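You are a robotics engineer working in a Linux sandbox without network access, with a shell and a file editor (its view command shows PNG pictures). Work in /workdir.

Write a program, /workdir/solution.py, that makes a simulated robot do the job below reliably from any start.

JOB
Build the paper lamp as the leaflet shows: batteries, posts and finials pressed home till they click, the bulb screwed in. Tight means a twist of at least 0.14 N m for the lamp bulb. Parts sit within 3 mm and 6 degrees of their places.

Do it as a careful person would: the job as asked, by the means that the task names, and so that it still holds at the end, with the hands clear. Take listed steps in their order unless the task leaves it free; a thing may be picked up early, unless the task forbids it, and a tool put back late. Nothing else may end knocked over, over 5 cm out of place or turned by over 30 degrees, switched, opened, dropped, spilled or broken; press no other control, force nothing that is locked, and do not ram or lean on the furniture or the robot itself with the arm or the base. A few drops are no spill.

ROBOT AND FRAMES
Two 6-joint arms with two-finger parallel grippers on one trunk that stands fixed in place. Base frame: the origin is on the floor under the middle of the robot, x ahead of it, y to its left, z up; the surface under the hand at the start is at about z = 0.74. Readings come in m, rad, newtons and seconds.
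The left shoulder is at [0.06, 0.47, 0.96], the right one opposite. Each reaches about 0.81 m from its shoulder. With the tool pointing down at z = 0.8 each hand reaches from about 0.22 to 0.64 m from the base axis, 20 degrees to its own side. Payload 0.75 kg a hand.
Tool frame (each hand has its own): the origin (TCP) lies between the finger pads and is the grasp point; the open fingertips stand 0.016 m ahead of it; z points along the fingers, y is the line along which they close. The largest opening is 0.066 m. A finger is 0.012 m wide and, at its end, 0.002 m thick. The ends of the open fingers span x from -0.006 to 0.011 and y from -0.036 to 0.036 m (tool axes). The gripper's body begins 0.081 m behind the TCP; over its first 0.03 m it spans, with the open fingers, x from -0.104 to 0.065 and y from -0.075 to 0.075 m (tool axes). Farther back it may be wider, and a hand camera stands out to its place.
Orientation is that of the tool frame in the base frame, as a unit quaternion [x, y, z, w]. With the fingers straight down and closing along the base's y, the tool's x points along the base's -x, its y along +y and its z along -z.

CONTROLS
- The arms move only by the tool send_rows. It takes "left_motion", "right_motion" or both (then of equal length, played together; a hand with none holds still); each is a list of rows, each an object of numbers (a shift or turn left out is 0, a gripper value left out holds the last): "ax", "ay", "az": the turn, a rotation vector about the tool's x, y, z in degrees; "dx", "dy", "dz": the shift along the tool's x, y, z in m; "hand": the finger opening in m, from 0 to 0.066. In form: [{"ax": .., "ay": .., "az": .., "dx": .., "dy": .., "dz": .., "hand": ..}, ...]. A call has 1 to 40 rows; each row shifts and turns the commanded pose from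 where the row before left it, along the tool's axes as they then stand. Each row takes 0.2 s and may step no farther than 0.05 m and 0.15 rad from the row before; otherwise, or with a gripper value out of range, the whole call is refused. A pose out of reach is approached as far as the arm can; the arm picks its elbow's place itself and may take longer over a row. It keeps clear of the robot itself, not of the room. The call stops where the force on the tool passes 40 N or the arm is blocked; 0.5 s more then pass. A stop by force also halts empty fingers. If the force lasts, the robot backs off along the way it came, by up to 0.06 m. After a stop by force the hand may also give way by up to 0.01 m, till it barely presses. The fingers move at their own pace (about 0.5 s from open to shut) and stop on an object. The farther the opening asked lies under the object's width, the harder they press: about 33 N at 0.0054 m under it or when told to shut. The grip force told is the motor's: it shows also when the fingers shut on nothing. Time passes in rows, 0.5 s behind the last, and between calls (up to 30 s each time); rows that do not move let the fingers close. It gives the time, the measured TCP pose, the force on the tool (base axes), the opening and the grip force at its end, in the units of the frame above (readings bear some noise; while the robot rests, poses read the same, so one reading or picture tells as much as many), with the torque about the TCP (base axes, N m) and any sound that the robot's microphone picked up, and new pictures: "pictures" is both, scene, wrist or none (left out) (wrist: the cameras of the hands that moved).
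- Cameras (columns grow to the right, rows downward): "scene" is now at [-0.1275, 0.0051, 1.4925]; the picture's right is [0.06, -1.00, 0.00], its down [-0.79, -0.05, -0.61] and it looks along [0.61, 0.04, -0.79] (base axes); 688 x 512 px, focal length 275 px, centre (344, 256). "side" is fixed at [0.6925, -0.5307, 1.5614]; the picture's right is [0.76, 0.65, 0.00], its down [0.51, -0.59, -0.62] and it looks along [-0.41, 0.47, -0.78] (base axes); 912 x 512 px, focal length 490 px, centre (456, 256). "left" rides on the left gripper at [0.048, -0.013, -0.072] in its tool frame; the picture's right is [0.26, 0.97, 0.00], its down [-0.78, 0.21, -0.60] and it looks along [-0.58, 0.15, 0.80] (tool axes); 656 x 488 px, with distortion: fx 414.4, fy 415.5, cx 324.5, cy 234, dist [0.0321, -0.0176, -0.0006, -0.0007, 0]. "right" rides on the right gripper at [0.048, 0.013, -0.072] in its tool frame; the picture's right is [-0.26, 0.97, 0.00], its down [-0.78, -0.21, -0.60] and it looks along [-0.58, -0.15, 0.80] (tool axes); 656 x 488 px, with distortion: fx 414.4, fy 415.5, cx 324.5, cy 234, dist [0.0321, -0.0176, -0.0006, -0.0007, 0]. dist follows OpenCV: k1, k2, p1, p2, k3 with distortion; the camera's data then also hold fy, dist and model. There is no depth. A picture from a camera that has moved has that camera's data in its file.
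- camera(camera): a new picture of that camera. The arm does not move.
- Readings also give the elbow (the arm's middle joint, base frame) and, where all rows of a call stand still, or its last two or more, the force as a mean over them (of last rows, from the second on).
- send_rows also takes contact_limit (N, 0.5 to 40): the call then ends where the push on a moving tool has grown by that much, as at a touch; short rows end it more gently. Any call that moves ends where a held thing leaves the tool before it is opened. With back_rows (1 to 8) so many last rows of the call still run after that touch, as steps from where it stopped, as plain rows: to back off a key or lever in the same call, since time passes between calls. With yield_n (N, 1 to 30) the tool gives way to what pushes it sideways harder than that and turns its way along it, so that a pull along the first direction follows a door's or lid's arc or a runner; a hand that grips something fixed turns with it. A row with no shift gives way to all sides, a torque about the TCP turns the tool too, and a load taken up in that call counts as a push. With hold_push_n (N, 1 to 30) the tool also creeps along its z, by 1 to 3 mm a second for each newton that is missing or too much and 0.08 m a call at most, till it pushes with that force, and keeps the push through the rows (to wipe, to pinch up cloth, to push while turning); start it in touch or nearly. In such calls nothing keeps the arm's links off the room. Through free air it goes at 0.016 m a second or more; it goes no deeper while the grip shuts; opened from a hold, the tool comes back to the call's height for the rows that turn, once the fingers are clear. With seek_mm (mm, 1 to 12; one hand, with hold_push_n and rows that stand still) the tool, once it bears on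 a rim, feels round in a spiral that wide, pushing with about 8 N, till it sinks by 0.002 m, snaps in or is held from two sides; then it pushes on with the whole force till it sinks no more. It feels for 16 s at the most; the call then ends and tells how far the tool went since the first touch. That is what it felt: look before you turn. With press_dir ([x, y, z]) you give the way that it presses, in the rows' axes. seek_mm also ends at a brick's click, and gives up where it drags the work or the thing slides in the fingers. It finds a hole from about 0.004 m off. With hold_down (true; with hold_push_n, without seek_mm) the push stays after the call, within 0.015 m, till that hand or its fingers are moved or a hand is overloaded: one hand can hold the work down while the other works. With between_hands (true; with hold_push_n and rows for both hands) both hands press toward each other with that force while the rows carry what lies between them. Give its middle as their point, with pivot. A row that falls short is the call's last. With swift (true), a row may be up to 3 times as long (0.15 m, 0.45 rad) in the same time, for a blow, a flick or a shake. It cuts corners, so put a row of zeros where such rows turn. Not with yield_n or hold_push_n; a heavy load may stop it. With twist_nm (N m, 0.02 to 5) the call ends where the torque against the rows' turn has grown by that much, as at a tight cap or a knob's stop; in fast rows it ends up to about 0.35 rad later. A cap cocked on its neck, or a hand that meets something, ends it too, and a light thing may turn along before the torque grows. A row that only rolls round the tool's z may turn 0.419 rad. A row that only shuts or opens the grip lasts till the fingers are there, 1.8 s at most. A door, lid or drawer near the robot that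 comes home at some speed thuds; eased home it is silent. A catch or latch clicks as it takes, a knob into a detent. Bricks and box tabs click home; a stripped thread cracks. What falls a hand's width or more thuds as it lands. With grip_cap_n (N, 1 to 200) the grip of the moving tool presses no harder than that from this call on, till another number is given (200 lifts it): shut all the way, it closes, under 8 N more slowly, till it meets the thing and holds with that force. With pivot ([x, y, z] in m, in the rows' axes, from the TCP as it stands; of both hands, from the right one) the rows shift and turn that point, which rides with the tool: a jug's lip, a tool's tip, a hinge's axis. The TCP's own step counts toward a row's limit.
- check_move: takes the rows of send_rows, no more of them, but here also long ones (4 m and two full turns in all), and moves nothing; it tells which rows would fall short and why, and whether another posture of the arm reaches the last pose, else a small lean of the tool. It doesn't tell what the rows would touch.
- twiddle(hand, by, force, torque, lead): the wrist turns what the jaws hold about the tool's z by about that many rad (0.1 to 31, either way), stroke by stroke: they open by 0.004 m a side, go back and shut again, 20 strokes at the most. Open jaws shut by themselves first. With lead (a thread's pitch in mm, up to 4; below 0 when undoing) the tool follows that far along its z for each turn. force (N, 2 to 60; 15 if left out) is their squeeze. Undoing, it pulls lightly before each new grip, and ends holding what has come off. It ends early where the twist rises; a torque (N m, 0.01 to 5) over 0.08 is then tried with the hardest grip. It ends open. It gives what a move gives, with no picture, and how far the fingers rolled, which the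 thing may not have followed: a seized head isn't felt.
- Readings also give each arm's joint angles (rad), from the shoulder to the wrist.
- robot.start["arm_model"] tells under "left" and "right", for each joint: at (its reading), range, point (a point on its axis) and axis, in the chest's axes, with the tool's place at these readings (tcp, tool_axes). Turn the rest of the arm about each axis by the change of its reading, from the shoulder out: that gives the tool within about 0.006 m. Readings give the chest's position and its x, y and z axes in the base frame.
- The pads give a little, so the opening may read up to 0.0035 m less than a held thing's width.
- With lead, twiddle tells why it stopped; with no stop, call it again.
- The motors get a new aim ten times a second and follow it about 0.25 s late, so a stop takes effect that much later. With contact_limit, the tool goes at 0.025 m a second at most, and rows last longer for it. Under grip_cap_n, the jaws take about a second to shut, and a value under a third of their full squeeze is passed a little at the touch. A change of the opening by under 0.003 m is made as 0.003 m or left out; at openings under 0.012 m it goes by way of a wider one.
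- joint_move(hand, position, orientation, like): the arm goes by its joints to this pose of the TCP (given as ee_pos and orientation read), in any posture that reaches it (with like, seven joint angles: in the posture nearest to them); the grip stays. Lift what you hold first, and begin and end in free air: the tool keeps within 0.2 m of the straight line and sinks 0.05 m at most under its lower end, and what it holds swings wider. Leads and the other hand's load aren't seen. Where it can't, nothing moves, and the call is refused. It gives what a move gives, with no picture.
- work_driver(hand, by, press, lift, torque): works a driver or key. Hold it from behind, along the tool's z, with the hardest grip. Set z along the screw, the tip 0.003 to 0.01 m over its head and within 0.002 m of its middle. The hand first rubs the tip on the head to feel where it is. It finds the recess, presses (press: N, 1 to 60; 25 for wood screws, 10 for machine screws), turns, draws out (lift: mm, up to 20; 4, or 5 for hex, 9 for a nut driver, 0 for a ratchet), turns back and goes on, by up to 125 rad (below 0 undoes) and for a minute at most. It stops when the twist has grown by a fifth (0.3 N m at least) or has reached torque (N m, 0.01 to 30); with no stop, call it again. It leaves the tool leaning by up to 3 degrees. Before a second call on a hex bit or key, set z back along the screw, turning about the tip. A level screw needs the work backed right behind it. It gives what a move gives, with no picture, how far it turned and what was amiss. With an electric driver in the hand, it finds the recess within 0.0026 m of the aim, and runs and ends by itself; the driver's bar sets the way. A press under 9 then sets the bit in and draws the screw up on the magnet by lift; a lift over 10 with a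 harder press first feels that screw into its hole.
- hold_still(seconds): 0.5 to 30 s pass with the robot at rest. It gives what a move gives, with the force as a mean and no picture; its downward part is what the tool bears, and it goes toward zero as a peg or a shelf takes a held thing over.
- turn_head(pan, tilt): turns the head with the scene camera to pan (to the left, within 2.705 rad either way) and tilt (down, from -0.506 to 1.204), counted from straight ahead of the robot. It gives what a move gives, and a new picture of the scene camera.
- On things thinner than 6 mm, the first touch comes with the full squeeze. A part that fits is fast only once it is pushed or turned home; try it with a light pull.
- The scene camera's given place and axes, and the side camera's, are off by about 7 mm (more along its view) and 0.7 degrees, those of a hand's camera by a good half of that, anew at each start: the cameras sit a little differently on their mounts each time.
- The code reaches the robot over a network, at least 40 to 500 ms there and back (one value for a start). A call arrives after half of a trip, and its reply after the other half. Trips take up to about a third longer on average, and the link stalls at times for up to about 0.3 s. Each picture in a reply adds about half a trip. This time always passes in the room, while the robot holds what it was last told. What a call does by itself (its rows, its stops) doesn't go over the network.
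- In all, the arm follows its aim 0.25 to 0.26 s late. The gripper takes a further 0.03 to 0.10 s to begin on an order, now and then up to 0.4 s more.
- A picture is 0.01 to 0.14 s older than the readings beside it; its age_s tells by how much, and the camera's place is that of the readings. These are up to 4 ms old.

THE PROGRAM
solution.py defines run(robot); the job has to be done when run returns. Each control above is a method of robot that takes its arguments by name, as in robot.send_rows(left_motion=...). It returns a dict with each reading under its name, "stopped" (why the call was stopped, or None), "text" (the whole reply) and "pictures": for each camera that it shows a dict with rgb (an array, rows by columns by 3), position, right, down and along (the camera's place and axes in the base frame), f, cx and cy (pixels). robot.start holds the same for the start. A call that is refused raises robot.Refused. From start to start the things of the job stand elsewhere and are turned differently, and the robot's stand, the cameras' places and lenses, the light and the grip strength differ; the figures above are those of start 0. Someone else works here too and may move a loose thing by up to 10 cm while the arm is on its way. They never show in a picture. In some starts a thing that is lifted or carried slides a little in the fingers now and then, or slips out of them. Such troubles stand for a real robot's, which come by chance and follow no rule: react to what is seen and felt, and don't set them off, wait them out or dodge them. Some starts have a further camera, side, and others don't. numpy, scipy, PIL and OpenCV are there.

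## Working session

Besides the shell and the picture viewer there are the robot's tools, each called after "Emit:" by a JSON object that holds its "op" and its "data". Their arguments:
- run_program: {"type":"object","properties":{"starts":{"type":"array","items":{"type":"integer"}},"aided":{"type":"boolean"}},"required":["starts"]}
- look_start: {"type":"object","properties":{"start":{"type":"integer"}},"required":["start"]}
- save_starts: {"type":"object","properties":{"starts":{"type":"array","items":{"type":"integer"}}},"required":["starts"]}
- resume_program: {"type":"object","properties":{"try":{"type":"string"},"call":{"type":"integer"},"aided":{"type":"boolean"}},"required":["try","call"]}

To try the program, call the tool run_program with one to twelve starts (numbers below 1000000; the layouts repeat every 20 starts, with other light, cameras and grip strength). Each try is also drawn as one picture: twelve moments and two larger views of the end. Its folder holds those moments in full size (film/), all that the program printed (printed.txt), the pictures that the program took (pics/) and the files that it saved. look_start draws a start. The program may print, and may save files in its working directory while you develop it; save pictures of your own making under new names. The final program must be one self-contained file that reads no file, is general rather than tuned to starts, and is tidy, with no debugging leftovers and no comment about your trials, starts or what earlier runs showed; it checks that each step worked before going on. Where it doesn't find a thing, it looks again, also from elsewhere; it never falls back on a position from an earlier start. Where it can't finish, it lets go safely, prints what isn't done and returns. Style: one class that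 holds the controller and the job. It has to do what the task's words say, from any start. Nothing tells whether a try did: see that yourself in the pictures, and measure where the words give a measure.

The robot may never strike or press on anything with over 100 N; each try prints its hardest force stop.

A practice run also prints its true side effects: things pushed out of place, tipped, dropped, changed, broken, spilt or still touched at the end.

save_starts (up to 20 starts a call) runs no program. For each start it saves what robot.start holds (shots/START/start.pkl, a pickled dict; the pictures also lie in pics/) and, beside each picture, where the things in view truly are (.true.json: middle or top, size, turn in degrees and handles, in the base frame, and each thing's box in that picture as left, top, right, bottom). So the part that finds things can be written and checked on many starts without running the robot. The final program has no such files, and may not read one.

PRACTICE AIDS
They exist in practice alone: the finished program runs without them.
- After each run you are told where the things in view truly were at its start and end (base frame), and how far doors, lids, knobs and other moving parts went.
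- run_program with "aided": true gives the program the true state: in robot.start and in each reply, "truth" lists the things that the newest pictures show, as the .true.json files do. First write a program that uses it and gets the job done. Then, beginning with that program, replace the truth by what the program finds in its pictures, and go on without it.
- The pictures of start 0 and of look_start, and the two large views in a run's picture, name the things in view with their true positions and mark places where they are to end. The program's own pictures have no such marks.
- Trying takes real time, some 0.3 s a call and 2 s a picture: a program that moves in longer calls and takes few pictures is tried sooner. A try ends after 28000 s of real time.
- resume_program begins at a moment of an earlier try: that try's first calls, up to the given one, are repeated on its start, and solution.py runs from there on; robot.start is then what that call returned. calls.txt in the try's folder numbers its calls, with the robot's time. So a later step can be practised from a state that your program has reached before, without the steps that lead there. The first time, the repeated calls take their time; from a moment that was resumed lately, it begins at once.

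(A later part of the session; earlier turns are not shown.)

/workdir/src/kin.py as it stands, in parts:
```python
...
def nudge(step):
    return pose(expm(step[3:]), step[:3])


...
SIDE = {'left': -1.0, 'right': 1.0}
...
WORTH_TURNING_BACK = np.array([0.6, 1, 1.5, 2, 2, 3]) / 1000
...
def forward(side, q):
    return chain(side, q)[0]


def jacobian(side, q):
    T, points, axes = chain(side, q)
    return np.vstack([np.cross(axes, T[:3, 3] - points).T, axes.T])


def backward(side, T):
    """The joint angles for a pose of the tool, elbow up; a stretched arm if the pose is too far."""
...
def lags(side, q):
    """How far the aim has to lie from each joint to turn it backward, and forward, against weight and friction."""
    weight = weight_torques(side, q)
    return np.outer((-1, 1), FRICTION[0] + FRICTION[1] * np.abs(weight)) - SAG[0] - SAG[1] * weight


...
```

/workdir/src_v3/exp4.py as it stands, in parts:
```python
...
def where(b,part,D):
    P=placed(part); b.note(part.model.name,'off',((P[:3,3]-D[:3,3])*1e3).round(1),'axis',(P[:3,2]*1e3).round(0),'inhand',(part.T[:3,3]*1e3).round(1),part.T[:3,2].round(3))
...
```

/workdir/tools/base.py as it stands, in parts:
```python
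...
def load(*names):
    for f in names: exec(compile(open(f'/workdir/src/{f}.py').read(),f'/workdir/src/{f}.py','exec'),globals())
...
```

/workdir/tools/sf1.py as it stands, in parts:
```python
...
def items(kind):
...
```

```bash
cd /workdir && sed -n 341,680p src/job.py
```

```text
        self.see_held(giver, 0.001, 0.03, alone=True)
        giver.course = [giver.tool.T]
        self.grasp(taker, part, grip)
        self.attach(taker, part, grip)
        giver.held = None
        self.let_go(giver)
        self.see_held(taker, 0.0005, 0.02)
        taker.course = [taker.tool.T]
        self.park(giver)

    def over(self, arm, goal, height):
        """The pose of the tool that holds its part this high over the goal; a round part keeps its turn."""
        D = shift(0, 0, height) @ self.base.T @ goal
        if len(arm.held.model.ways) > 4:
            D[:3, :3] = upright(placed(arm.held))[:3, :3]
        return D @ inverse(arm.held.T)

    def press(self, arm, force):
        """Presses the held part straight down for a moment, and sees where that has left it."""
        self.play(arm, [arm.joints] * 4, rest=2, force=np.linspace(0.25, 1, 4) * force, free=False, tries=1)
        self.note('pressed', force, self.reply[arm.name + '_force'], self.reply[arm.name + '_wrist_torque'], self.clicked)
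        self.relax(arm, REST_FORCE)
        self.loosen(self.base, variances(0.0005, 0.0005, 0, 0, 0, 0.004))
        self.see_held(arm, 0.0007, 0.02)

    def thread(self, arm, goal, height, stray):
        """Lowers the held part through the opening that it meets at this height, and tells whether it went in."""
        part, aside = arm.held, shift(*self.rng.normal(0, stray, 2), 0)
        for _ in range(2):
            if self.misfit(part, goal).askew > 0.25:
                raise RuntimeError(f'the {part.model.name} has turned in the jaws')
            self.glide(arm, self.over(arm, goal, height + 0.007), step=0.005, rest=1)
            self.see_held(arm)
            if self.misfit(part, goal).beside < 0.0015:
                break
        depth = np.clip(0.08 * height, 0.007, 0.012)
        self.glide(arm, *(aside @ self.over(arm, goal, height + way) for way in (0.0055, -depth)), step=0.002, rest=1, free=False)
        self.see_held(arm, 0.0007, 0.03)
        for force, least in ((5, -0.002), (9, 0.001)):
            fit = self.misfit(part, goal)
            if least < height - fit.above < 0.005 and fit.beside < 0.003 and not self.clicked:
                self.press(arm, force)
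        fit = self.misfit(part, goal)
        if self.clicked or (fit.above < height - 0.0045 and fit.beside < 0.004 and fit.askew < 0.15):
            return True
        self.note('RETRY')
        self.glide(arm, shift(0, 0, height + 0.005 - min(fit.above, height)) @ arm.tool.T, step=0.004, free=False)
        self.see_held(arm, 0.0007, 0.03)
        return False

    def put_in(self, arm, goal, slide):
        """Brings the held part over its seat, threads it in and sends it home."""
        kind = arm.held.model
        self.travel(arm, self.joints_for(arm, shift(0, 0, kind.hover + 0.022) @ self.base.T @ goal @ inverse(arm.held.T)))
        self.clicked = False
        self.watch(arm, goal)
        for height in sorted({kind.hover, kind.entry}, reverse=True):
            if not any(self.thread(arm, goal, height, 0.0004 * attempt) for attempt in range(5)):
                raise RuntimeError(f'the {kind.name} does not go in')
        if kind is BULB:
            return self.let_go(arm)
        self.send_home(arm, goal, slide)

    def send_home(self, arm, goal, slide=0):
        """Lowers a part that has entered its seat to the bottom, presses it home, lets go and checks."""
        part, kind = arm.held, arm.held.model
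        above = self.misfit(part, goal).above
        while above > slide + (0.005 if kind.push else 0.002) and not self.clicked:
            step = min(above - slide, 0.032)
            self.glide(arm, self.over(arm, goal, above - step), step=0.004, rest=1, free=False)
            self.see_held(arm, 0.0007, 0.02)
            before, above = above, self.misfit(part, goal).above
            if before - above < 0.5 * step:
                break
        for force in np.array([1, 1.35, 1.7, 2.1]) * kind.push if kind.push else (4, 8):
            fit = self.misfit(part, goal)
            if not fit.inside or (self.clicked if kind.push else fit.above < 0.001 + 1.4 * slide):
                break
            self.press(arm, force)
        if not self.clicked and self.misfit(part, goal).above > kind.entry - 0.003:
            raise RuntimeError(f'the {kind.name} does not go down')
        self.let_go(arm)
        part.loose, part.origin, part.pushes = False, part.T, part.pushes + 1
        seated = variances([0.001] * 3, [0.01] * 3)
        part.astray = not self.borne_out(self.pin_down(self.arms, part, [(0.85, self.base.T @ goal, seated)], seated), part, 0.25)

    def is_home(self, part, seat):
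        fit = self.misfit(part, seat)
        if part.model is BULB or not fit.inside:
            return False
        if part.model.push:
            return part.clicked or (part.pushes > 1 and fit.above < 0.0008)
        return fit.above < 0.002 + 0.0003 * part.pushes and fit.beside < 0.003 and fit.askew < 0.08

    def fix(self, part, seat):
        """Enters a part as built in."""
        part.T, part.parent, part.done = self.nearest_way(part, seat), self.base, True
        self.doubt(part, variances([0.0003] * 3, [0.004] * 3))
        self.note('DONE', part.model.name)

    def swing(self, arm, T, bulb, width, margin, steps=18, aside=np.zeros(3)):
        """Joint readings that swing the tool from T clockwise round the socket, and a little aside, as far as the arm gets."""
        things, path = self.surroundings(arm, [bulb], other_arm=False), []
        for step in range(steps):
            turn = self.base.T @ pose(rz(-0.14 * step)) @ inverse(self.base.T)
            q = self.joints_for(arm, shift(*(aside * min(step / 4, 1))) @ turn @ T)
            if slack(q) < margin or self.clearance(arm, q, things, fingers_skin(width)) < 0.006:
                break
            if path and np.abs(q - path[-1]).max() > 0.45:
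                break
            path.append(q)
        return path

    def stroke(self, arm, bulb, steps, place):
        """Turns the bulb once, bearing down and drawing the base back to its place. Tells the twist at the end, friction and all."""
        path = self.swing(arm, arm.tool.T, bulb, BULB.width, 0.04, steps, np.clip(place - self.base.T[:3, 3], -0.002, 0.002) * [1, 1, 0])
        if len(path) < 4:
            raise RuntimeError('there is no room to turn the bulb')
        reply = self.play(arm, [arm.joints] * 2 + path, rest=3, force=5, free=False)
        torque = np.array(reply[arm.name + '_wrist_torque'])
        twist = torque @ (UP - forward(arm.side, arm.joints)[:3, 2]) / 2
        self.note('stroke', len(path), twist, reply[arm.name + '_force'], torque, arm.width, 'q2', min(q[2] for q in path), 'base', self.base.T[:2, 3], logm(self.base.T[:3, :3])[2])
        return None if reply['stopped'] else twist

    def screw_in(self, bulb, seat):
        """Turns the bulb stroke by stroke till the pads slip on it against a twist well beyond what is asked."""
        bulb.T, bulb.parent, bulb.loose = shift(0, 0, self.misfit(bulb, seat).above) @ seat, self.base, False
        starts = [(sum(min(q[2] / NEARLY_STRAIGHT, 1) for q in self.swing(arm, placed(bulb) @ grip, bulb, BULB.opening, 0.18))
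                   - 6 * np.hypot(*grip[:2, 2]), arm, grip)
                  for arm in self.arms for _, first in BULB_TURNING_GRIPS for grip in BULB.ways @ first]
        _, arm, grip = max(starts, key=lambda start: start[0] + self.rng.normal(0, self.setbacks))
        self.park(self.other(arm))
        self.doubt(bulb, variances(0.0005, 0.0005, 0.0015, 0.02, 0.02, 0.001))
        self.grasp(arm, bulb, grip)
        twists, tight, place = [], 0, self.base.T[:3, 3]
        for _ in range(36):
            steps = 8 if tight or self.misfit(bulb, seat).above < 0.0006 else 18
            twist = self.stroke(arm, bulb, steps, place)
            self.relax(arm)
            self.send(arm, [{'hand': BULB.opening}])
            if twist is not None:
                twists.append(twist)
                usual = np.median(twists[:max(len(twists) - 1 - tight, 1)]) if len(twists) > 3 else 0.15
                tight = tight + 1 if twist > min(usual, 0.25) + 0.17 else 0
                start = self.base.T @ shift(*bulb.T[:3, 3]) @ grip
                self.play(arm, self.swing(arm, start, bulb, BULB.opening, 0.05, steps)[::-2] or [arm.joints], rest=1)
            self.loosen(self.base, variances(0.0015, 0.0015, 0, 0, 0, 0.03))
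            self.loosen(bulb, variances(0, 0, 0.0015, 0.003, 0.003, 0))
            self.look(arm, focus=[self.base, bulb])
            if tight >= 2 and self.misfit(bulb, seat).above < 0.0025 + 0.0005 * (tight - 2):
                self.let_go(arm)
                return self.fix(bulb, seat)
            self.settle(arm, self.base.T @ shift(*bulb.T[:3, 3]) @ grip)
            if not self.shut(arm, BULB):
                bulb.astray = True
                raise RuntimeError('the jaws missed the bulb')
        raise RuntimeError('the bulb does not get tight')

    def better_place(self):
        """A pose near the base's first one that brings the far panel within easier reach, if there is need and room."""
        ease, now = self.panel_ease(self.base.T), logm(self.base.T[:3, :3])[2]
        self.note('ease', ease)
        if ease > 0.22:
            return None
        built = [part for part in self.parts if rides_on(part, self.base)]
        things, skin = self.surroundings(self.left, built + self.fixtures[:1], other_arm=False), shell(BASE.boxes, 0.012)
        goals = [(ease + 0.02, None)]
        for (x, y), turn in product(BASE_SHIFTS, np.arange(-4, 6) * 0.092):
            T = pose(rz(turn), (x, y, 0))
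            room = min(gap(moved(self.base.T @ nudge(offset(self.base.T, T) * t), skin), things) for t in (0.35, 0.7, 1))
            if room > 0.005:
                effort = np.hypot(x, y) + 0.1 * abs(turn - now)
                goals.append((min(self.panel_ease(T), 0.32) - effort + 3 * min(room, 0.015) - 0.045, T))
        return max(goals, key=lambda option: option[0])[1]

    def make_room(self):
        """Shifts and turns the base a little while the far panel is out of easy reach, with the elbow bent as far as may be."""
        for _ in range(3):
            goal = self.better_place()
            if goal is None:
                return
            self.note('ROOM', goal[:3, 3], logm(goal[:3, :3]), self.panel_ease(goal))
            things, holds = self.surroundings(self.left, [self.base], other_arm=False), []
            for arm, grip in [(arm, G) for arm in self.arms if arm.held is None for _, grip in BASE.grips for G in BASE.ways @ grip]:
                first, last = (self.joints_for(arm, T @ grip) for T in (self.base.T, goal))
                if slack(last) > 40 * self.margin and np.abs(last - first).max() < 1.5:
                    best = self.best_pose(arm, [self.base.T @ grip], BASE, 0.0, things, self.margin)
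                    if best is not None:
                        holds.append(Record(merit=best[0] + 4 * min(first[2], last[2], 1.15), arm=arm, grip=grip))
            if not holds:
                raise RuntimeError('the base is out of reach')
            hold = max(holds, key=lambda hold: hold.merit)
            self.note('HOLD', hold.arm.name, hold.grip[:3, 2], self.joints_for(hold.arm, self.base.T @ hold.grip), self.joints_for(hold.arm, goal @ hold.grip))
            self.move_base(hold.arm, hold.grip, goal)

    def move_base(self, arm, grip, goal):
        """Lifts the base just off the mat by its socket, and sets it down at the goal."""
        self.park(self.other(arm))
        self.grasp(arm, self.base, grip)
        before, start, up = self.base.T, arm.tool.T.copy(), shift(0, 0, 0.006)
        end = goal @ inverse(before) @ start
        self.base.astray = True
        for pull in (6, 8, 10):
            self.glide(arm, up @ start, step=0.002, rest=2, force=-pull, free=False)
            self.note('pull', pull, (arm.tool.T - start)[:3, 3] * 1e3, self.reply[arm.name + '_force'])
            if arm.tool.T[2, 3] > start[2, 3] + 0.004:
                break
        for T, force in ((up @ end, -pull), (end, 0)):
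            self.glide(arm, T, step=0.003, rest=2, force=force, free=False)
            self.note('carried', offset(T, arm.tool.T) * 1e3, self.reply[arm.name + '_force'])
        self.base.T = pose(goal[:3, :3], (*goal[:2, 3], before[2, 3]))
        self.let_go(arm)
        self.find_base(*(before @ nudge(offset(before, self.base.T) * t) for t in (1, 0.7, 0.35, 0)))

    # ------------------------------------------------------------ the job

    def attempt(self, step, *arguments):
        """Does a step, and tells whether it went through."""
        try:
            step(*arguments)
            return True
        except (RuntimeError, np.linalg.LinAlgError, self.robot.Refused) as trouble:
            print(f'Setback: {trouble}.')
            self.note('SETBACK', trouble)
            return False

    def free_hands(self, seat=None):
        """Opens jaws that have nothing to carry."""
        for arm in self.arms:
            arm.course = []
            if self.has_dropped(arm):
                arm.held.astray = True
            if arm.jaws is not None:
                if arm.held is None or arm.held.astray or (seat is not None and self.misfit(arm.held, seat).inside):
                    self.let_go(arm)

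    def advance(self, kind, seat):
        """Does the next step toward getting a part of this kind into the seat, from wherever things are."""
        self.free_hands(seat)
        for part in self.parts[1:]:
            if not part.done:
                self.loosen(part, 0.1 * variances(part.model.play))
        if self.base.astray:
            self.find_base()
        for part in [part for part in self.parts if part.astray]:
            self.find_again(part, seat)
        spare = [part for part in self.parts if part.model is kind and not part.done]
        for arm in self.arms:
            if arm.held is not None:
                if kind is BULB and self.setbacks < 3:
                    self.make_room()
                return self.carry_on(arm, seat)
        for part in spare:
            if self.is_home(part, seat):
                return self.fix(part, seat)
            if self.misfit(part, seat).inside:
                return self.screw_in(part, seat) if kind is BULB else self.push_again(part, seat)
        plans = [plan for part in spare for plan in self.plans(part, self.holds_on(part), seat, self.margin)]
        if not plans:
            self.search_for(kind)
            raise RuntimeError(f'no {kind.name} is within reach')
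        plan = max(plans, key=lambda plan: plan.merit)
        self.note('TAKE', kind.name, plan.part.T[:3, 3], plan.hold.arm.name, 'z', plan.hold.grip[:3, 2], 'at', apply(plan.hold.grip, PAD), plan.step.func.__name__, plan.merit)
        self.take(plan.hold.arm, plan.part, plan.hold.grip)
        self.lift(plan.hold.arm)

    def carry_on(self, arm, seat):
        """Does the best next step with the part in the hand."""
        plans = self.plans(arm.held, [Record(merit=0, arm=arm, grip=inverse(arm.held.T))], seat, 0.0)
        arm.stuck += 1
        if not plans:
            raise RuntimeError(f'no way leads on with the {arm.held.model.name}')
        plan = max(plans, key=lambda plan: plan.merit)
        self.note('STEP', plan.step.func.__name__, arm.name, plan.merit, plan.step.args[-1] if plan.step.func == self.put_in else '')
        plan.step()

    def push_again(self, part, seat):
        """Grips a part that is in its seat but not home and pushes it on; if that is no use, takes it out."""
        hold = max(self.holds_on(part), key=lambda hold: hold.merit, default=None)
        if hold is None:
            raise RuntimeError(f'the {part.model.name} is not home and cannot be gripped')
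        self.note('AGAIN', part.model.name, part.pushes)
        goal, part.loose = self.nearest_way(part, seat), False
        self.take(hold.arm, part, hold.grip)
        if part.pushes > 2:
            part.pushes = 0
            return self.lift(hold.arm)
        self.watch(hold.arm, goal)
        self.send_home(hold.arm, goal)

    def built(self, kind):
        return sum(part.model is kind and part.done for part in self.parts)

    def install(self, kind, number):
        self.setbacks = 0
        for _ in range(45):
            self.setbacks += not self.attempt(self.advance, kind, kind.seats[number])
            if self.built(kind) > number:
                return
            if self.setbacks > 12:
                break
        raise RuntimeError(f'{kind.name} {number + 1} could not be put in')

    def put_away(self, arm):
        """Lays the held part back where it came from, or else on a free spot of the mat."""
        part, hold = arm.held, Record(arm=arm, grip=inverse(arm.held.T))
        things = self.surroundings(arm, other_arm=False)
        for T in [part.origin, *self.resting_places(part)]:
            for _, rest in self.layings(hold, part.model, T, things):
                if self.attempt(self.lay_down, arm, rest) or arm.held is None or self.has_dropped(arm):
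                    return

    def assemble(self):
        self.survey()
        self.attempt(self.make_room)
        for kind in STEPS:
            for number in range(len(kind.seats)):
                self.install(kind, number)

    def build(self):
        """Does the job, and leaves the hands empty and clear."""
        finished = self.attempt(self.assemble)
        self.attempt(self.free_hands)
        for arm in self.arms:
            if arm.held is not None:
                self.attempt(self.put_away, arm)
        self.attempt(self.free_hands)
        for arm in self.arms:
            if self.base is not None:
                self.attempt(self.park, arm)
        missing = [f'{len(kind.seats) - self.built(kind)} x {kind.name}' for kind in STEPS if self.built(kind) < len(kind.seats)]
        print('The lamp is built.' if finished else f'Not put in: {", ".join(missing)}.')
```

```bash
cd /workdir && cat src/kin.py src/ways.py src/dev.py; cat tools/resets.py
```

```text
"""Builds the paper lamp with two arms.

A solid model of the kit and the grippers is fitted to the edges in the hand cameras' pictures. One Kalman
filter draws from these fits both the places of the parts and the errors of the arms' own readings.
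"""
from contextlib import suppress
from functools import partial
from itertools import product
from types import SimpleNamespace as Record

import cv2
import numpy as np
from scipy.spatial.transform import Rotation

# ---------------------------------------------------------------- poses

UP = np.array([0.0, 0.0, 1.0])


def rx(angle):
    c, s = np.cos(angle), np.sin(angle)
    return np.array([[1, 0, 0], [0, c, -s], [0, s, c]])


def ry(angle):
    c, s = np.cos(angle), np.sin(angle)
    return np.array([[c, 0, s], [0, 1, 0], [-s, 0, c]])


def rz(angle):
    c, s = np.cos(angle), np.sin(angle)
    return np.array([[c, -s, 0], [s, c, 0], [0, 0, 1]])


def skew(v):
    return np.array([[0, -v[2], v[1]], [v[2], 0, -v[0]], [-v[1], v[0], 0]])


def expm(vector):
    return cv2.Rodrigues(np.array(vector, float))[0]


def logm(R):
    return Rotation.from_matrix(R).as_rotvec()


def pose(R=np.eye(3), at=(0, 0, 0)):
    T = np.eye(4)
    T[:3, :3], T[:3, 3] = R, at
    return T


def shift(x, y, z):
    return pose(at=(x, y, z))


def inverse(T):
    return pose(T[:3, :3].T, -T[:3, :3].T @ T[:3, 3])


def apply(T, points):
    return np.asarray(points) @ T[:3, :3].T + T[:3, 3]


def nudge(step):
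    return pose(expm(step[3:]), step[:3])


def offset(A, B):
    """The shift and turn that lead from pose A to pose B, in the axes of A."""
    D = inverse(A) @ B
    return np.r_[D[:3, 3], logm(D[:3, :3])]


def adjoint(D):
    """Turns a small step of the frame D into the same motion of the frame that D is given in."""
    A = np.zeros((6, 6))
    A[:3, :3] = A[3:, 3:] = D[:3, :3]
    A[:3, 3:] = skew(D[:3, 3]) @ D[:3, :3]
    return A


def variances(*sigmas):
    return np.diag(np.hstack(sigmas) ** 2)


# ---------------------------------------------------------------- the arms

SIDE = {'left': -1.0, 'right': 1.0}
UPPER_ARM, ELBOW_OFFSET, FOREARM, HAND = np.hypot(0.3, 0.06), np.arctan2(0.06, 0.3), 0.3, 0.1997
LOWEST = np.array([-3.0, -1.7, 0.4, -2.95, 0.2, -2.99])
HIGHEST = np.array([3.0, 1.19, 2.42, 2.95, 2.14, 2.99])
OPEN = 0.066

# The masses of upper arm, forearm and hand that each joint bears.
BORNE = np.array([1.0, 0.9, 0.9]) * (np.arange(6)[:, None] < [2, 3, 6])
# Each joint's stiffness (N m/rad). Its sag and its friction (rad), without load and for each N m of it.
STIFFNESS = np.array([100.0, 170.0, 220.0, 50.0, 115.0, 13.0])
SAG = np.array([[0, 4.5, 0, 0, 1.5, 0], [0, 2.6, 1.5, 9, 8, 0]]) / 1000
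FRICTION = np.array([[2.6, 8.5, 6.5, 2.8, 3.5, 1.5], [0, 1.55, 0, 0, 0, 0]]) / 1000
WORTH_TURNING_BACK = np.array([0.6, 1, 1.5, 2, 2, 3]) / 1000


def chain(side, q):
    """The tool's pose, and a point and the axis of each joint, seen from the shoulder."""
    waist = rz(side * q[0])
    upper = waist @ ry(q[1])
    fore = upper @ ry(q[2])
    roll = fore @ rz(side * q[3])
    tool = roll @ ry(q[4]) @ rz(side * q[5])
    elbow = upper @ [0.06, 0, 0.3]
    wrist = elbow + FOREARM * fore[:, 2]
    points = np.array([np.zeros(3), np.zeros(3), elbow, wrist, wrist, wrist])
    axes = np.array([side * UP, waist[:, 1], waist[:, 1], side * fore[:, 2], roll[:, 1], side * tool[:, 2]])
    return pose(tool, wrist + HAND * tool[:, 2]), points, axes


def forward(side, q):
    return chain(side, q)[0]


def jacobian(side, q):
    T, points, axes = chain(side, q)
    return np.vstack([np.cross(axes, T[:3, 3] - points).T, axes.T])


def backward(side, T):
    """The joint angles for a pose of the tool, elbow up; a stretched arm if the pose is too far."""
    wrist = T[:3, 3] - HAND * T[:3, 2]
    azimuth, radius = np.arctan2(wrist[1], wrist[0]), np.hypot(wrist[0], wrist[1])
    bend = np.arccos(np.clip((wrist @ wrist - UPPER_ARM ** 2 - FOREARM ** 2) / (2 * UPPER_ARM * FOREARM), -1, 1))
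    slope = np.arctan2(radius, wrist[2]) - np.arctan2(FOREARM * np.sin(bend), UPPER_ARM + FOREARM * np.cos(bend))
    M = (rz(azimuth) @ ry(slope + bend)).T @ T[:3, :3]
    return np.array([side * azimuth, slope - ELBOW_OFFSET, bend + ELBOW_OFFSET, side * np.arctan2(M[1, 2], M[0, 2]),
                     np.arccos(np.clip(M[2, 2], -1, 1)), side * np.arctan2(M[2, 1], -M[2, 0])])


def weight_torques(side, q):
    """What the arm weighs on each of its joints."""
    T, points, axes = chain(side, q)
    middles = np.array([(points[1] + points[2]) / 2, (points[2] + points[3]) / 2, points[3] + 0.08 * T[:3, 2]])
    moments = BORNE @ middles - BORNE.sum(1)[:, None] * points
    return 9.81 * (axes[:, 1] * moments[:, 0] - axes[:, 0] * moments[:, 1])


def lags(side, q):
    """How far the aim has to lie from each joint to turn it backward, and forward, against weight and friction."""
    weight = weight_torques(side, q)
    return np.outer((-1, 1), FRICTION[0] + FRICTION[1] * np.abs(weight)) - SAG[0] - SAG[1] * weight


def slack(q):
    """How far the joints are from the ends of their useful range."""
    return min((q - LOWEST).min(), (HIGHEST - q).min())


def tool_axes(heading, lean):
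    """Fingers that close level and lean from straight down toward the heading, with the camera below them."""
    return rz(heading) @ ry(np.pi - lean)


def upright(T):
    """The pose, tipped by the least turn that sets its z axis straight up."""
    axis = np.cross(T[:3, 2], UP)
    size = max(np.linalg.norm(axis), 1e-9)
    return pose(expm(axis / size * np.arctan2(size, T[2, 2])) @ T[:3, :3], T[:3, 3])


def rows_between(side, a, b):
    """Rows for the robot that carry its aim from one set of joint angles to another."""
    for count in range(1, 100):
        poses = [forward(side, q) for q in np.linspace(a, b, count + 1)]
        steps = np.array([offset(A, B) for A, B in zip(poses, poses[1:])])
        if np.linalg.norm(steps[:, :3], axis=1).max() < 0.0495 and np.linalg.norm(steps[:, 3:], axis=1).max() < 0.148:
            break
    return [as_row(step) for step in steps]


def as_row(step):
    return dict(zip(('dx', 'dy', 'dz', 'ax', 'ay', 'az'), map(float, np.r_[step[:3], np.degrees(step[3:])])))


# ---------------------------------------------------------------- how the parts are handled

PAD = np.array([0.003, 0.0, 0.011])
BACK = 0.04
TENTHS = np.arange(24) / 10


def grips(spots, leans, headings=(0.0,), rolls=(0.0,)):
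    """Poses of the tool on a part, each with its merit. A spot is (x, y, z, how deep in the jaws, merit)."""
    return [(merit - min(2 * abs(roll), 1.2), pose(R, (x, y, z) - R @ [PAD[0], 0, depth])) for x, y, z, depth, merit in spots
            for heading in headings for lean in leans for roll in rolls
            for R in (tool_axes(heading, lean) @ rz(roll), tool_axes(heading, lean) @ rz(roll + np.pi))]


def handling(kind, turns, seats, entry, **traits):
    """Tells how a part is gripped and put in.

    It looks the same in so many turns about its axis. It is free of its holder at lift above its rest. It enters
    the lamp at entry above its seat, and is clear of it from hover. Pressed with push, it clicks. It may be let go
    at one of slides above its seat where the hand has no room lower down. It may be laid down in the first lays of
    its rests; with none it goes from hand to hand."""
    vars(kind).update(
        dict(twist=0.012, squeeze=200, push=0, lift=0.03, hover=entry, span=0.0, lays=1, askew=0.15, slides=(0,)),
        **traits, entry=entry, ways=np.array([pose(rz(2 * np.pi * k / turns)) for k in range(turns)]),
        seats=[seat if np.ndim(seat) == 2 else shift(*seat) for seat in seats])


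handling(BATTERY, 24, [(x, y, 0.01) for x, y in WELLS], 0.02, width=0.0136, opening=0.024, push=14, askew=0.3,
         grips=grips([(0, 0, 0.04, 0.0115, 0)], TENTHS[5:12])
         + grips([(0, 0, z, 0.0115, 0) for z in (0.009, 0.025, 0.041)], TENTHS[12::2])
         + grips([(0, 0, z, 0.0135, -1) for z in (0.005, 0.045)], TENTHS[9:23:2])
         + grips([(0, 0, 0.025, 0.0115, -1.5)], [np.pi / 2], rolls=[np.pi / 2]))
handling(BULB, 24, [(0, 0, 0.0306)], 0.0145, width=0.04, opening=0.052, squeeze=20, askew=0.55, twist=0.04,
         grips=grips([(0, 0, 0.049, 0.009, 0)], TENTHS[5:12])
         + grips([(0, 0, 0.049, 0.009, 0)], TENTHS[2::3], rolls=(-0.6, -0.3, 0, 0.3, 0.6)))
handling(POST, 4, [(x, y, 0.014) for x, y in CORNERS[[1, 0, 3, 2]] * PITCH], 0.016, width=0.02, opening=0.034, push=12, lift=0.035,
         grips=grips([(0, 0, z, 0.007, -15 * (z - 0.05)) for z in (0.05, 0.07, 0.09, 0.11, 0.13)], TENTHS[8:17]), lays=0)
handling(PANEL, 2, [pose(rz(turn)) @ shift(0, PITCH, BASE_TOP) for turn in (-np.pi / 2, 0, np.pi, np.pi / 2)], 0.135,
         width=0.005, opening=0.02, hover=0.159, lift=0.035, span=0.054, lays=0, slides=(0, 0.011, 0.022),
         grips=grips([(x, 0, 0.127, 0.011, -25 * abs(x)) for x in (0, 0.015, 0.034, -0.015, -0.028, -0.04)], TENTHS[2:14]))
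handling(FRAME, 4, [(0, 0, 0.1652)], 0.024, width=0.0306, opening=0.046, span=0.06, lays=0,
         grips=grips([(0, y, 0.006, depth, merit) for y in (-0.0607, 0.0607) for depth, merit in ((0.007, 0), (0.012, -1))], TENTHS[5:11]))
handling(FINIAL, 24, [(x, y, 0.1772) for x, y in CORNERS * PITCH], 0.012, width=0.0176, opening=0.03, push=12, lays=2,
         grips=grips([(0, 0, 0.0115, 0.01, 0)], np.r_[TENTHS[2:11], TENTHS[11::2]]))
handling(ROOF, 4, [(0, 0, 0.1694)], 0.008, width=0.0175, opening=0.034, span=0.044,
         grips=grips([(0, 0, 0.0325, 0.0115, 0)], TENTHS[3:11], ALL_WAYS[:6]))
handling(BASE, 24, [], 0.0, width=0.026, opening=0.04, lift=0.0, grips=grips([(0, 0, 0.039, 0.011, 0)], TENTHS[5:11]))
FAR_PANEL_GRIPS = grips([(0.034, 0, 0.127, 0.011, 0), (0, 0, 0.143, 0.011, -0.08)], [1.0]) + grips([(0, 0, 0.149, 0.011, -0.16)], [1.2])
BASE_SHIFTS = [(x, y) for x in (0, -0.014, -0.028, -0.039) for y in (-0.012, 0, 0.012)]
BULB_TURNING_GRIPS = BULB.grips[:14]
BATTERY_BY_ITS_ENDS = Record(width=0.05, opening=0.062, squeeze=20)


def jaws_for(kind, grip):
    """What tells the width of the part, the opening for it and the squeeze in this grip."""
    return BATTERY_BY_ITS_ENDS if kind is BATTERY and abs(grip[2, 1]) > 0.9 else kind
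import sys, time, pickle, os, traceback
cv2.setNumThreads(1)
np.set_printoptions(precision=4,suppress=True,linewidth=220)
def fmt(x):
    if isinstance(x,(float,np.floating)): return f'{x:.4g}'
    if isinstance(x,np.ndarray): return np.array2string(x,precision=4,separator=' ')
    return str(x)
class Spy:
    def __init__(s,r): s.r=r; s.n=0; s.b=None
    def __getattr__(s,k):
        f=getattr(s.r,k)
        if k in('start','Refused') or not callable(f): return f
        def g(**a):
            s.n+=1; s.last=r=f(**a)
            if s.b is not None:
                s.b.clock=r.get('clock',s.b.clock)
                extra=[l for l in r.get('text','').split('\n') if l.strip() and not l.startswith(('left_','right_','chest','head','clock','left joints','right joints'))]
                if k in('camera','joint_move','turn_head'): extra=[l for l in extra if 'heard' in l or 'stop' in l]
                extra=[l for l in extra if 'stops so far' not in l]
                if extra: s.b.note('REPLY',k,'|'.join(extra)[:260])
            return r
        return g
class Dev(LampBuilder):
    def __init__(self,robot):
        self.out=open('dev.txt','w',buffering=1); self.log=[]; self.clock=0; self.calls=0; self.shot=0; self.t0=time.time(); self.overlays=True; self.pending=None
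        super().__init__(Spy(robot)); self.robot.b=self
    def note(self,*a): print(f'[{self.robot.n} {self.clock:.0f}]',*map(fmt,a),file=self.out)
    def note_play(self,arm,path,free): self.pending=dict(path=np.array(path),free=free,learnt=arm.learnt.copy())
    def send(self,arm,rows,**o):
        q0=arm.joints.copy(); aim=arm.aim.copy(); pend,self.pending=self.pending,None
        r=super().send(arm,rows,**o); self.reply=r
        self.log.append(dict(h=arm.name,n=self.robot.n,q0=q0,aim0=aim,rows=rows,q=arm.joints.copy(),o=o,T=arm.tool.T.copy(),play=pend,r={k:v for k,v in r.items() if k!='pictures'}))
        return r
    def measure_mount(self,arm):
        r=super().measure_mount(arm); self.note('mount',arm.name,support(r)[0],(offset(arm.mount,arm.camera.T)*1e3).round(1)); return r
    def snap(self,arm):
        v=super().snap(arm); v.call=self.robot.n; return v
    def register(self,views,focus=()):
        T0=[v.arm.tool.T.copy() for v in views]; F0=[p.T.copy() for p in focus]
        r=super().register(views,focus); self.shot+=1
        self.note('see',self.shot,*[f'{v.arm.name[0]} {(offset(T,v.arm.tool.T)*1e3).round(1).tolist()}' for v,T in zip(views,T0)],'%.2f/%d'%support(r),*[f'{p.model.name} {"%.2f/%d"%support(r,[p])} {(offset(T,p.T)*1e3).round(1).tolist()}' for p,T in zip(focus,F0)])
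        if self.overlays:
            for seen in r.sights: cv2.imwrite(f'see{self.shot:03d}_{seen.view.arm.name}.jpg',draw(seen,1.5),[1,85])
        self.log.append(dict(shot=self.shot,views=[dict(call=v.call,h=v.arm.name,C=placed(v.camera),bodies=[(b.model.name,placed(b)) for b in self.bodies()]) for i,v in enumerate(views)]))
        return r
    def save(self):
        import resource
        self.note('cpu',time.process_time(),'real',time.time()-self.t0,'MB',resource.getrusage(0).ru_maxrss//1024)
        pickle.dump(self.log,open('log.pkl','wb'))
    def checkpoint(self,name):
        self.calls=self.robot.n
        d={k:v for k,v in vars(self).items() if k not in('robot','out','log')}
        models={id(m):k for k,m in globals().items() if isinstance(m,Record) and hasattr(m,'boxes')}; models.update({id(m):f'FINGERS[{i}]' for i,m in enumerate(FINGERS)})
        class P(pickle.Pickler):
            def persistent_id(s,o): return models.get(id(o))
        with open(f'state_{name}.pkl','wb') as f: P(f).dump(d)
        self.note('CHECKPOINT',name,'call',self.calls)
    def advance(self,kind,seat):
        self.checkpoint(str(self.robot.n)); return super().advance(kind,seat)
    @classmethod
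    def restore(cls,robot,path):
        class U(pickle.Unpickler):
            def persistent_load(s,k): return eval(k)
        self=cls.__new__(cls); vars(self).update(U(open(path,'rb')).load())
        for arm in self.arms: vars(arm).setdefault('usual',np.zeros((2,6)))
        self.robot=Spy(robot); self.robot.n=self.calls; self.robot.b=self; self.out=open('dev.txt','w',buffering=1); self.log=[]; self.t0=time.time()
        return self
def guarded(b,f):
    try: f(b)
    except Exception: b.note(traceback.format_exc()); print(traceback.format_exc()[-300:])
    b.save()
exec(open('/workdir/src/kin.py').read())
import pickle,glob,sys
np.set_printoptions(precision=1,suppress=True,linewidth=220)
def run(on):
  out={}
  for d in sorted(glob.glob('/workdir/runs/01[578]_*')):
    L=[e for e in pickle.load(open(d+'/log.pkl','rb')) if 'n' in e]
    if not any(e.get('play') for e in L): continue
    anch=[int(l.split()[0]) for l in open(d+'/calls.txt') if 'joint_move' in l]
    C={}; tag={'left':'clean','right':'clean'}; own={'left':True,'right':True}
    for e in L:
        h=e['h']; o='left' if h=='right' else 'right'; side=SIDE[h]
        if h not in C: C[h]=forward(side,e['aim0'])
        else:
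            for r in e['rows']:
                v=np.array([r.get(k,0) for k in('dx','dy','dz','ax','ay','az')],float); v[3:]=np.radians(v[3:]); C[h]=C[h]@nudge(v)
        kind='force' if e['r']['stopped'] and 'force' in e['r']['stopped'] else 'blocked' if e['r']['stopped'] else 'short' if 'out of reach' in e['r']['text'] else None
        if kind:
            C[h]=forward(side,e['q']); own[h]=True; tag[h]='own'
            if tag[o] in('clean',): tag[o]=kind
            if kind in on: C[o]=forward(SIDE[o],np.delete(e['r'][o+'_joint angles'],2))
        elif e['play'] and e['play']['free'] and not e['rows'][-1]:
            p=np.vstack([e['q0'],e['play']['path']]); way=np.zeros(6); reached=p[0].copy()
            for q in p[1:]:
                st=q-reached; going=(np.abs(st)>WORTH_TURNING_BACK)|(st*way>0); way=np.where(going,np.sign(st),way); reached=np.where(going,q,reached)
            lo,hi=lags(side,e['q']); res=(backward(side,C[h])-e['q']-np.where(way>0,hi,lo))*((e['q']-e['q0'])*way>0.0015)
            out.setdefault(tag[h],[]).append(np.linalg.norm(jacobian(side,e['q'])[:3]@res)*1e3)
        if e['n']+1 in anch and own[h]: own[h]=False; tag[h]='clean'; C[h]=forward(side,e['aim0'])
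  print(on,{k:'%.2f/%.2f (%d)'%(np.median(v),np.percentile(v,90),len(v)) for k,v in out.items()})
for on in ((),('force',),('force','blocked','short')): run(on)
```

```bash
cd /workdir && cat > tools/resets3.py <<'EOF'
exec(open('/workdir/src/kin.py').read())
import pickle,glob,sys
np.set_printoptions(precision=1,suppress=True,linewidth=220)
LOGS=[]
for d in sorted(glob.glob('/workdir/runs/01[578]_*')):
    L=[e for e in pickle.load(open(d+'/log.pkl','rb')) if 'n' in e]
    if not any(e.get('play') for e in L): continue
    anch=set(int(l.split()[0]) for l in open(d+'/calls.txt') if 'joint_move' in l)
    LOGS.append((d,L,anch))
def run(ownk,othk):
  out={}
  for d,L,anch in LOGS:
    C={}; tag={'left':'clean','right':'clean'}; own={'left':True,'right':True}
    for e in L:
        h=e['h']; o='left' if h=='right' else 'right'; side=SIDE[h]
        if h not in C: C[h]=forward(side,e['aim0'])
        else:
            for r in e['rows']:
                v=np.array([r.get(k,0) for k in('dx','dy','dz','ax','ay','az')],float); v[3:]=np.radians(v[3:]); C[h]=C[h]@nudge(v)
        kind='force' if e['r']['stopped'] and 'force' in e['r']['stopped'] else 'blocked' if e['r']['stopped'] else 'short' if 'out of reach' in e['r']['text'] else None
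        if kind:
            C[h]=forward(side,e['q']+ownk*lags(side,e['q']).mean(0)); own[h]=True; tag[h]='own'+kind
            if tag[o] in('clean',): tag[o]=kind
            qo=np.delete(e['r'][o+'_joint angles'],2)
            if othk is not None: C[o]=forward(SIDE[o],qo+othk*lags(SIDE[o],qo).mean(0))
        elif e['play'] and e['play']['free'] and not e['rows'][-1]:
            p=np.vstack([e['q0'],e['play']['path']]); way=np.zeros(6); reached=p[0].copy()
            for q in p[1:]:
                st=q-reached; going=(np.abs(st)>WORTH_TURNING_BACK)|(st*way>0); way=np.where(going,np.sign(st),way); reached=np.where(going,q,reached)
            lo,hi=lags(side,e['q']); res=(backward(side,C[h])-e['q']-np.where(way>0,hi,lo))*((e['q']-e['q0'])*way>0.0015)
            out.setdefault(tag[h],[]).append(np.linalg.norm(jacobian(side,e['q'])[:3]@res)*1e3)
        if e['n']+1 in anch and own[h]: own[h]=False; tag[h]='clean'; C[h]=forward(side,e['aim0'])
  print(ownk,othk,{k:'%.2f/%.2f (%d)'%(np.median(v),np.percentile(v,90),len(v)) for k,v in sorted(out.items())})
for a,b in ((0,None),(0,0),(0.5,0.5),(1,1),(1.5,1.5),(2,2)): run(a,b)
EOF
python3 tools/resets3.py; grep -h "REPLY" runs/018_*/dev.txt | cut -d' ' -f3- | sed 's/[0-9.]\+/N/g' | sort | uniq -c | sort -rn | head -20
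```

```text
0 None {'blocked': '4.24/8.14 (30)', 'clean': '1.71/3.56 (1762)', 'force': '3.95/15.66 (398)', 'ownblocked': '3.03/12.38 (9)', 'ownforce': '3.60/17.47 (64)'}
0 0 {'blocked': '9.65/17.60 (30)', 'clean': '1.71/3.56 (1762)', 'force': '6.95/12.87 (398)', 'ownblocked': '3.03/12.38 (9)', 'ownforce': '3.60/17.47 (64)'}
0.5 0.5 {'blocked': '3.37/6.05 (30)', 'clean': '1.71/3.56 (1762)', 'force': '2.55/6.46 (398)', 'ownblocked': '1.93/4.22 (9)', 'ownforce': '2.34/6.01 (64)'}
1 1 {'blocked': '4.28/6.86 (30)', 'clean': '1.71/3.56 (1762)', 'force': '3.09/6.64 (398)', 'ownblocked': '2.85/7.20 (9)', 'ownforce': '3.08/7.49 (64)'}
1.5 1.5 {'blocked': '10.07/18.13 (30)', 'clean': '1.71/3.56 (1762)', 'force': '6.83/13.37 (398)', 'ownblocked': '3.53/14.89 (9)', 'ownforce': '3.98/18.79 (64)'}
2 2 {'blocked': '16.12/29.63 (30)', 'clean': '1.71/3.56 (1762)', 'force': '11.36/20.66 (398)', 'ownblocked': '4.19/22.54 (9)', 'ownforce': '5.42/30.07 (64)'}
     39 REPLY send_rows stopped in row N (left hand): the force on the tool passed its limit at N N (the readings are from after the stop); the commanded pose is now the measured one
      6 REPLY send_rows heard: snap
      1 REPLY send_rows stopped in row N (right hand): the force on the tool passed its limit at N N (the readings are from after the stop); the commanded pose is now the measured one
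      1 REPLY send_rows stopped in row N (left hand): the arm was blocked; the commanded pose is now the measured one
```

```bash
cd /workdir && sed -i 's/^for a,b in .*/for a,b in ((0.6,0.6),(0.7,0.7),(0.8,0.8),(0.9,0.9)): run(a,b)/' tools/resets3.py && python3 tools/resets3.py; cat tools/resets2.py | head -40
```

```text
0.6 0.6 {'blocked': '2.15/4.06 (30)', 'clean': '1.71/3.56 (1762)', 'force': '2.17/5.70 (398)', 'ownblocked': '1.72/2.85 (9)', 'ownforce': '2.05/3.82 (64)'}
0.7 0.7 {'blocked': '1.92/2.91 (30)', 'clean': '1.71/3.56 (1762)', 'force': '2.03/5.28 (398)', 'ownblocked': '2.07/2.64 (9)', 'ownforce': '1.75/2.80 (64)'}
0.8 0.8 {'blocked': '2.10/3.78 (30)', 'clean': '1.71/3.56 (1762)', 'force': '2.18/5.16 (398)', 'ownblocked': '1.93/4.14 (9)', 'ownforce': '2.02/3.52 (64)'}
0.9 0.9 {'blocked': '3.02/4.79 (30)', 'clean': '1.71/3.56 (1762)', 'force': '2.53/5.83 (398)', 'ownblocked': '2.71/5.66 (9)', 'ownforce': '2.74/5.44 (64)'}
exec(open('/workdir/src/kin.py').read())
import pickle,glob,sys
np.set_printoptions(precision=0,suppress=True,linewidth=220)
for d in sorted(glob.glob('/workdir/runs/01[578]_*')):
    L=[e for e in pickle.load(open(d+'/log.pkl','rb')) if 'n' in e]
    if not any(e.get('play') for e in L): continue
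    anch=[int(l.split()[0]) for l in open(d+'/calls.txt') if 'joint_move' in l]
    stops=[i for i,e in enumerate(L) if e['r']['stopped']]
    for i in stops:
        if any(0<L[k]['n']-L[i]['n']<8 for k in stops): continue
        s=L[i]; h='left' if s['h']=='right' else 'right'; side=SIDE[h]
        prev=[e for e in L[:i] if e['h']==h][-1]; nxt=[e for e in L[i:] if e['h']==h]
        q=np.delete(s['r'][h+'_joint angles'],2)
        # residuals before (last 12) and after (first 12 free moves), mapped back to joint offsets at the stop
        def resid(e):
            if not e['play'] or not e['play']['free'] or e['r']['stopped']: return None
            p=np.vstack([e['q0'],e['play']['path']]); way=np.zeros(6); reached=p[0].copy()
            for x in p[1:]:
                st=x-reached; going=(np.abs(st)>WORTH_TURNING_BACK)|(st*way>0); way=np.where(going,np.sign(st),way); reached=np.where(going,x,reached)
            lo,hi=lags(side,e['q']); ok=(e['q']-e['q0'])*way>0.0015
            # world-frame twist is constant: J_s(q) dq = const
            def Js(x):
                T,pt,ax=chain(side,x); return np.vstack([np.cross(pt,ax).T,ax.T])
            A=np.linalg.solve(Js(e['q']),Js(q))
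            return A[ok],(e['aim0']-e['q']-np.where(way>0,hi,lo))[ok]
        def est(es):
            r=[x for x in map(resid,es) if x is not None][:14]
            if len(r)<4: return None
            A=np.vstack([x[0] for x in r]); b=np.hstack([x[1] for x in r]); return np.linalg.solve(A.T@A+0.05*np.eye(6),A.T@b)*1e3
        after=[]
        for e in nxt:
            if e['r']['stopped'] or any(e['n']>L[k]['n']>s['n'] for k in stops) or e['n']-1 in anch: break
            after.append(e)
        a,b=est(after),est([e for e in L[:i] if e['h']==h][::-1])
        if a is not None and b is not None: print(d[-12:],s['n'],h[0],'free' if s['play'] and s['play']['free'] else 'push',s['r']['stopped'][28:40],'lag',(prev['aim0']-q)*1e3,'before',b,'after',a,'q',q.round(1).tolist())
```

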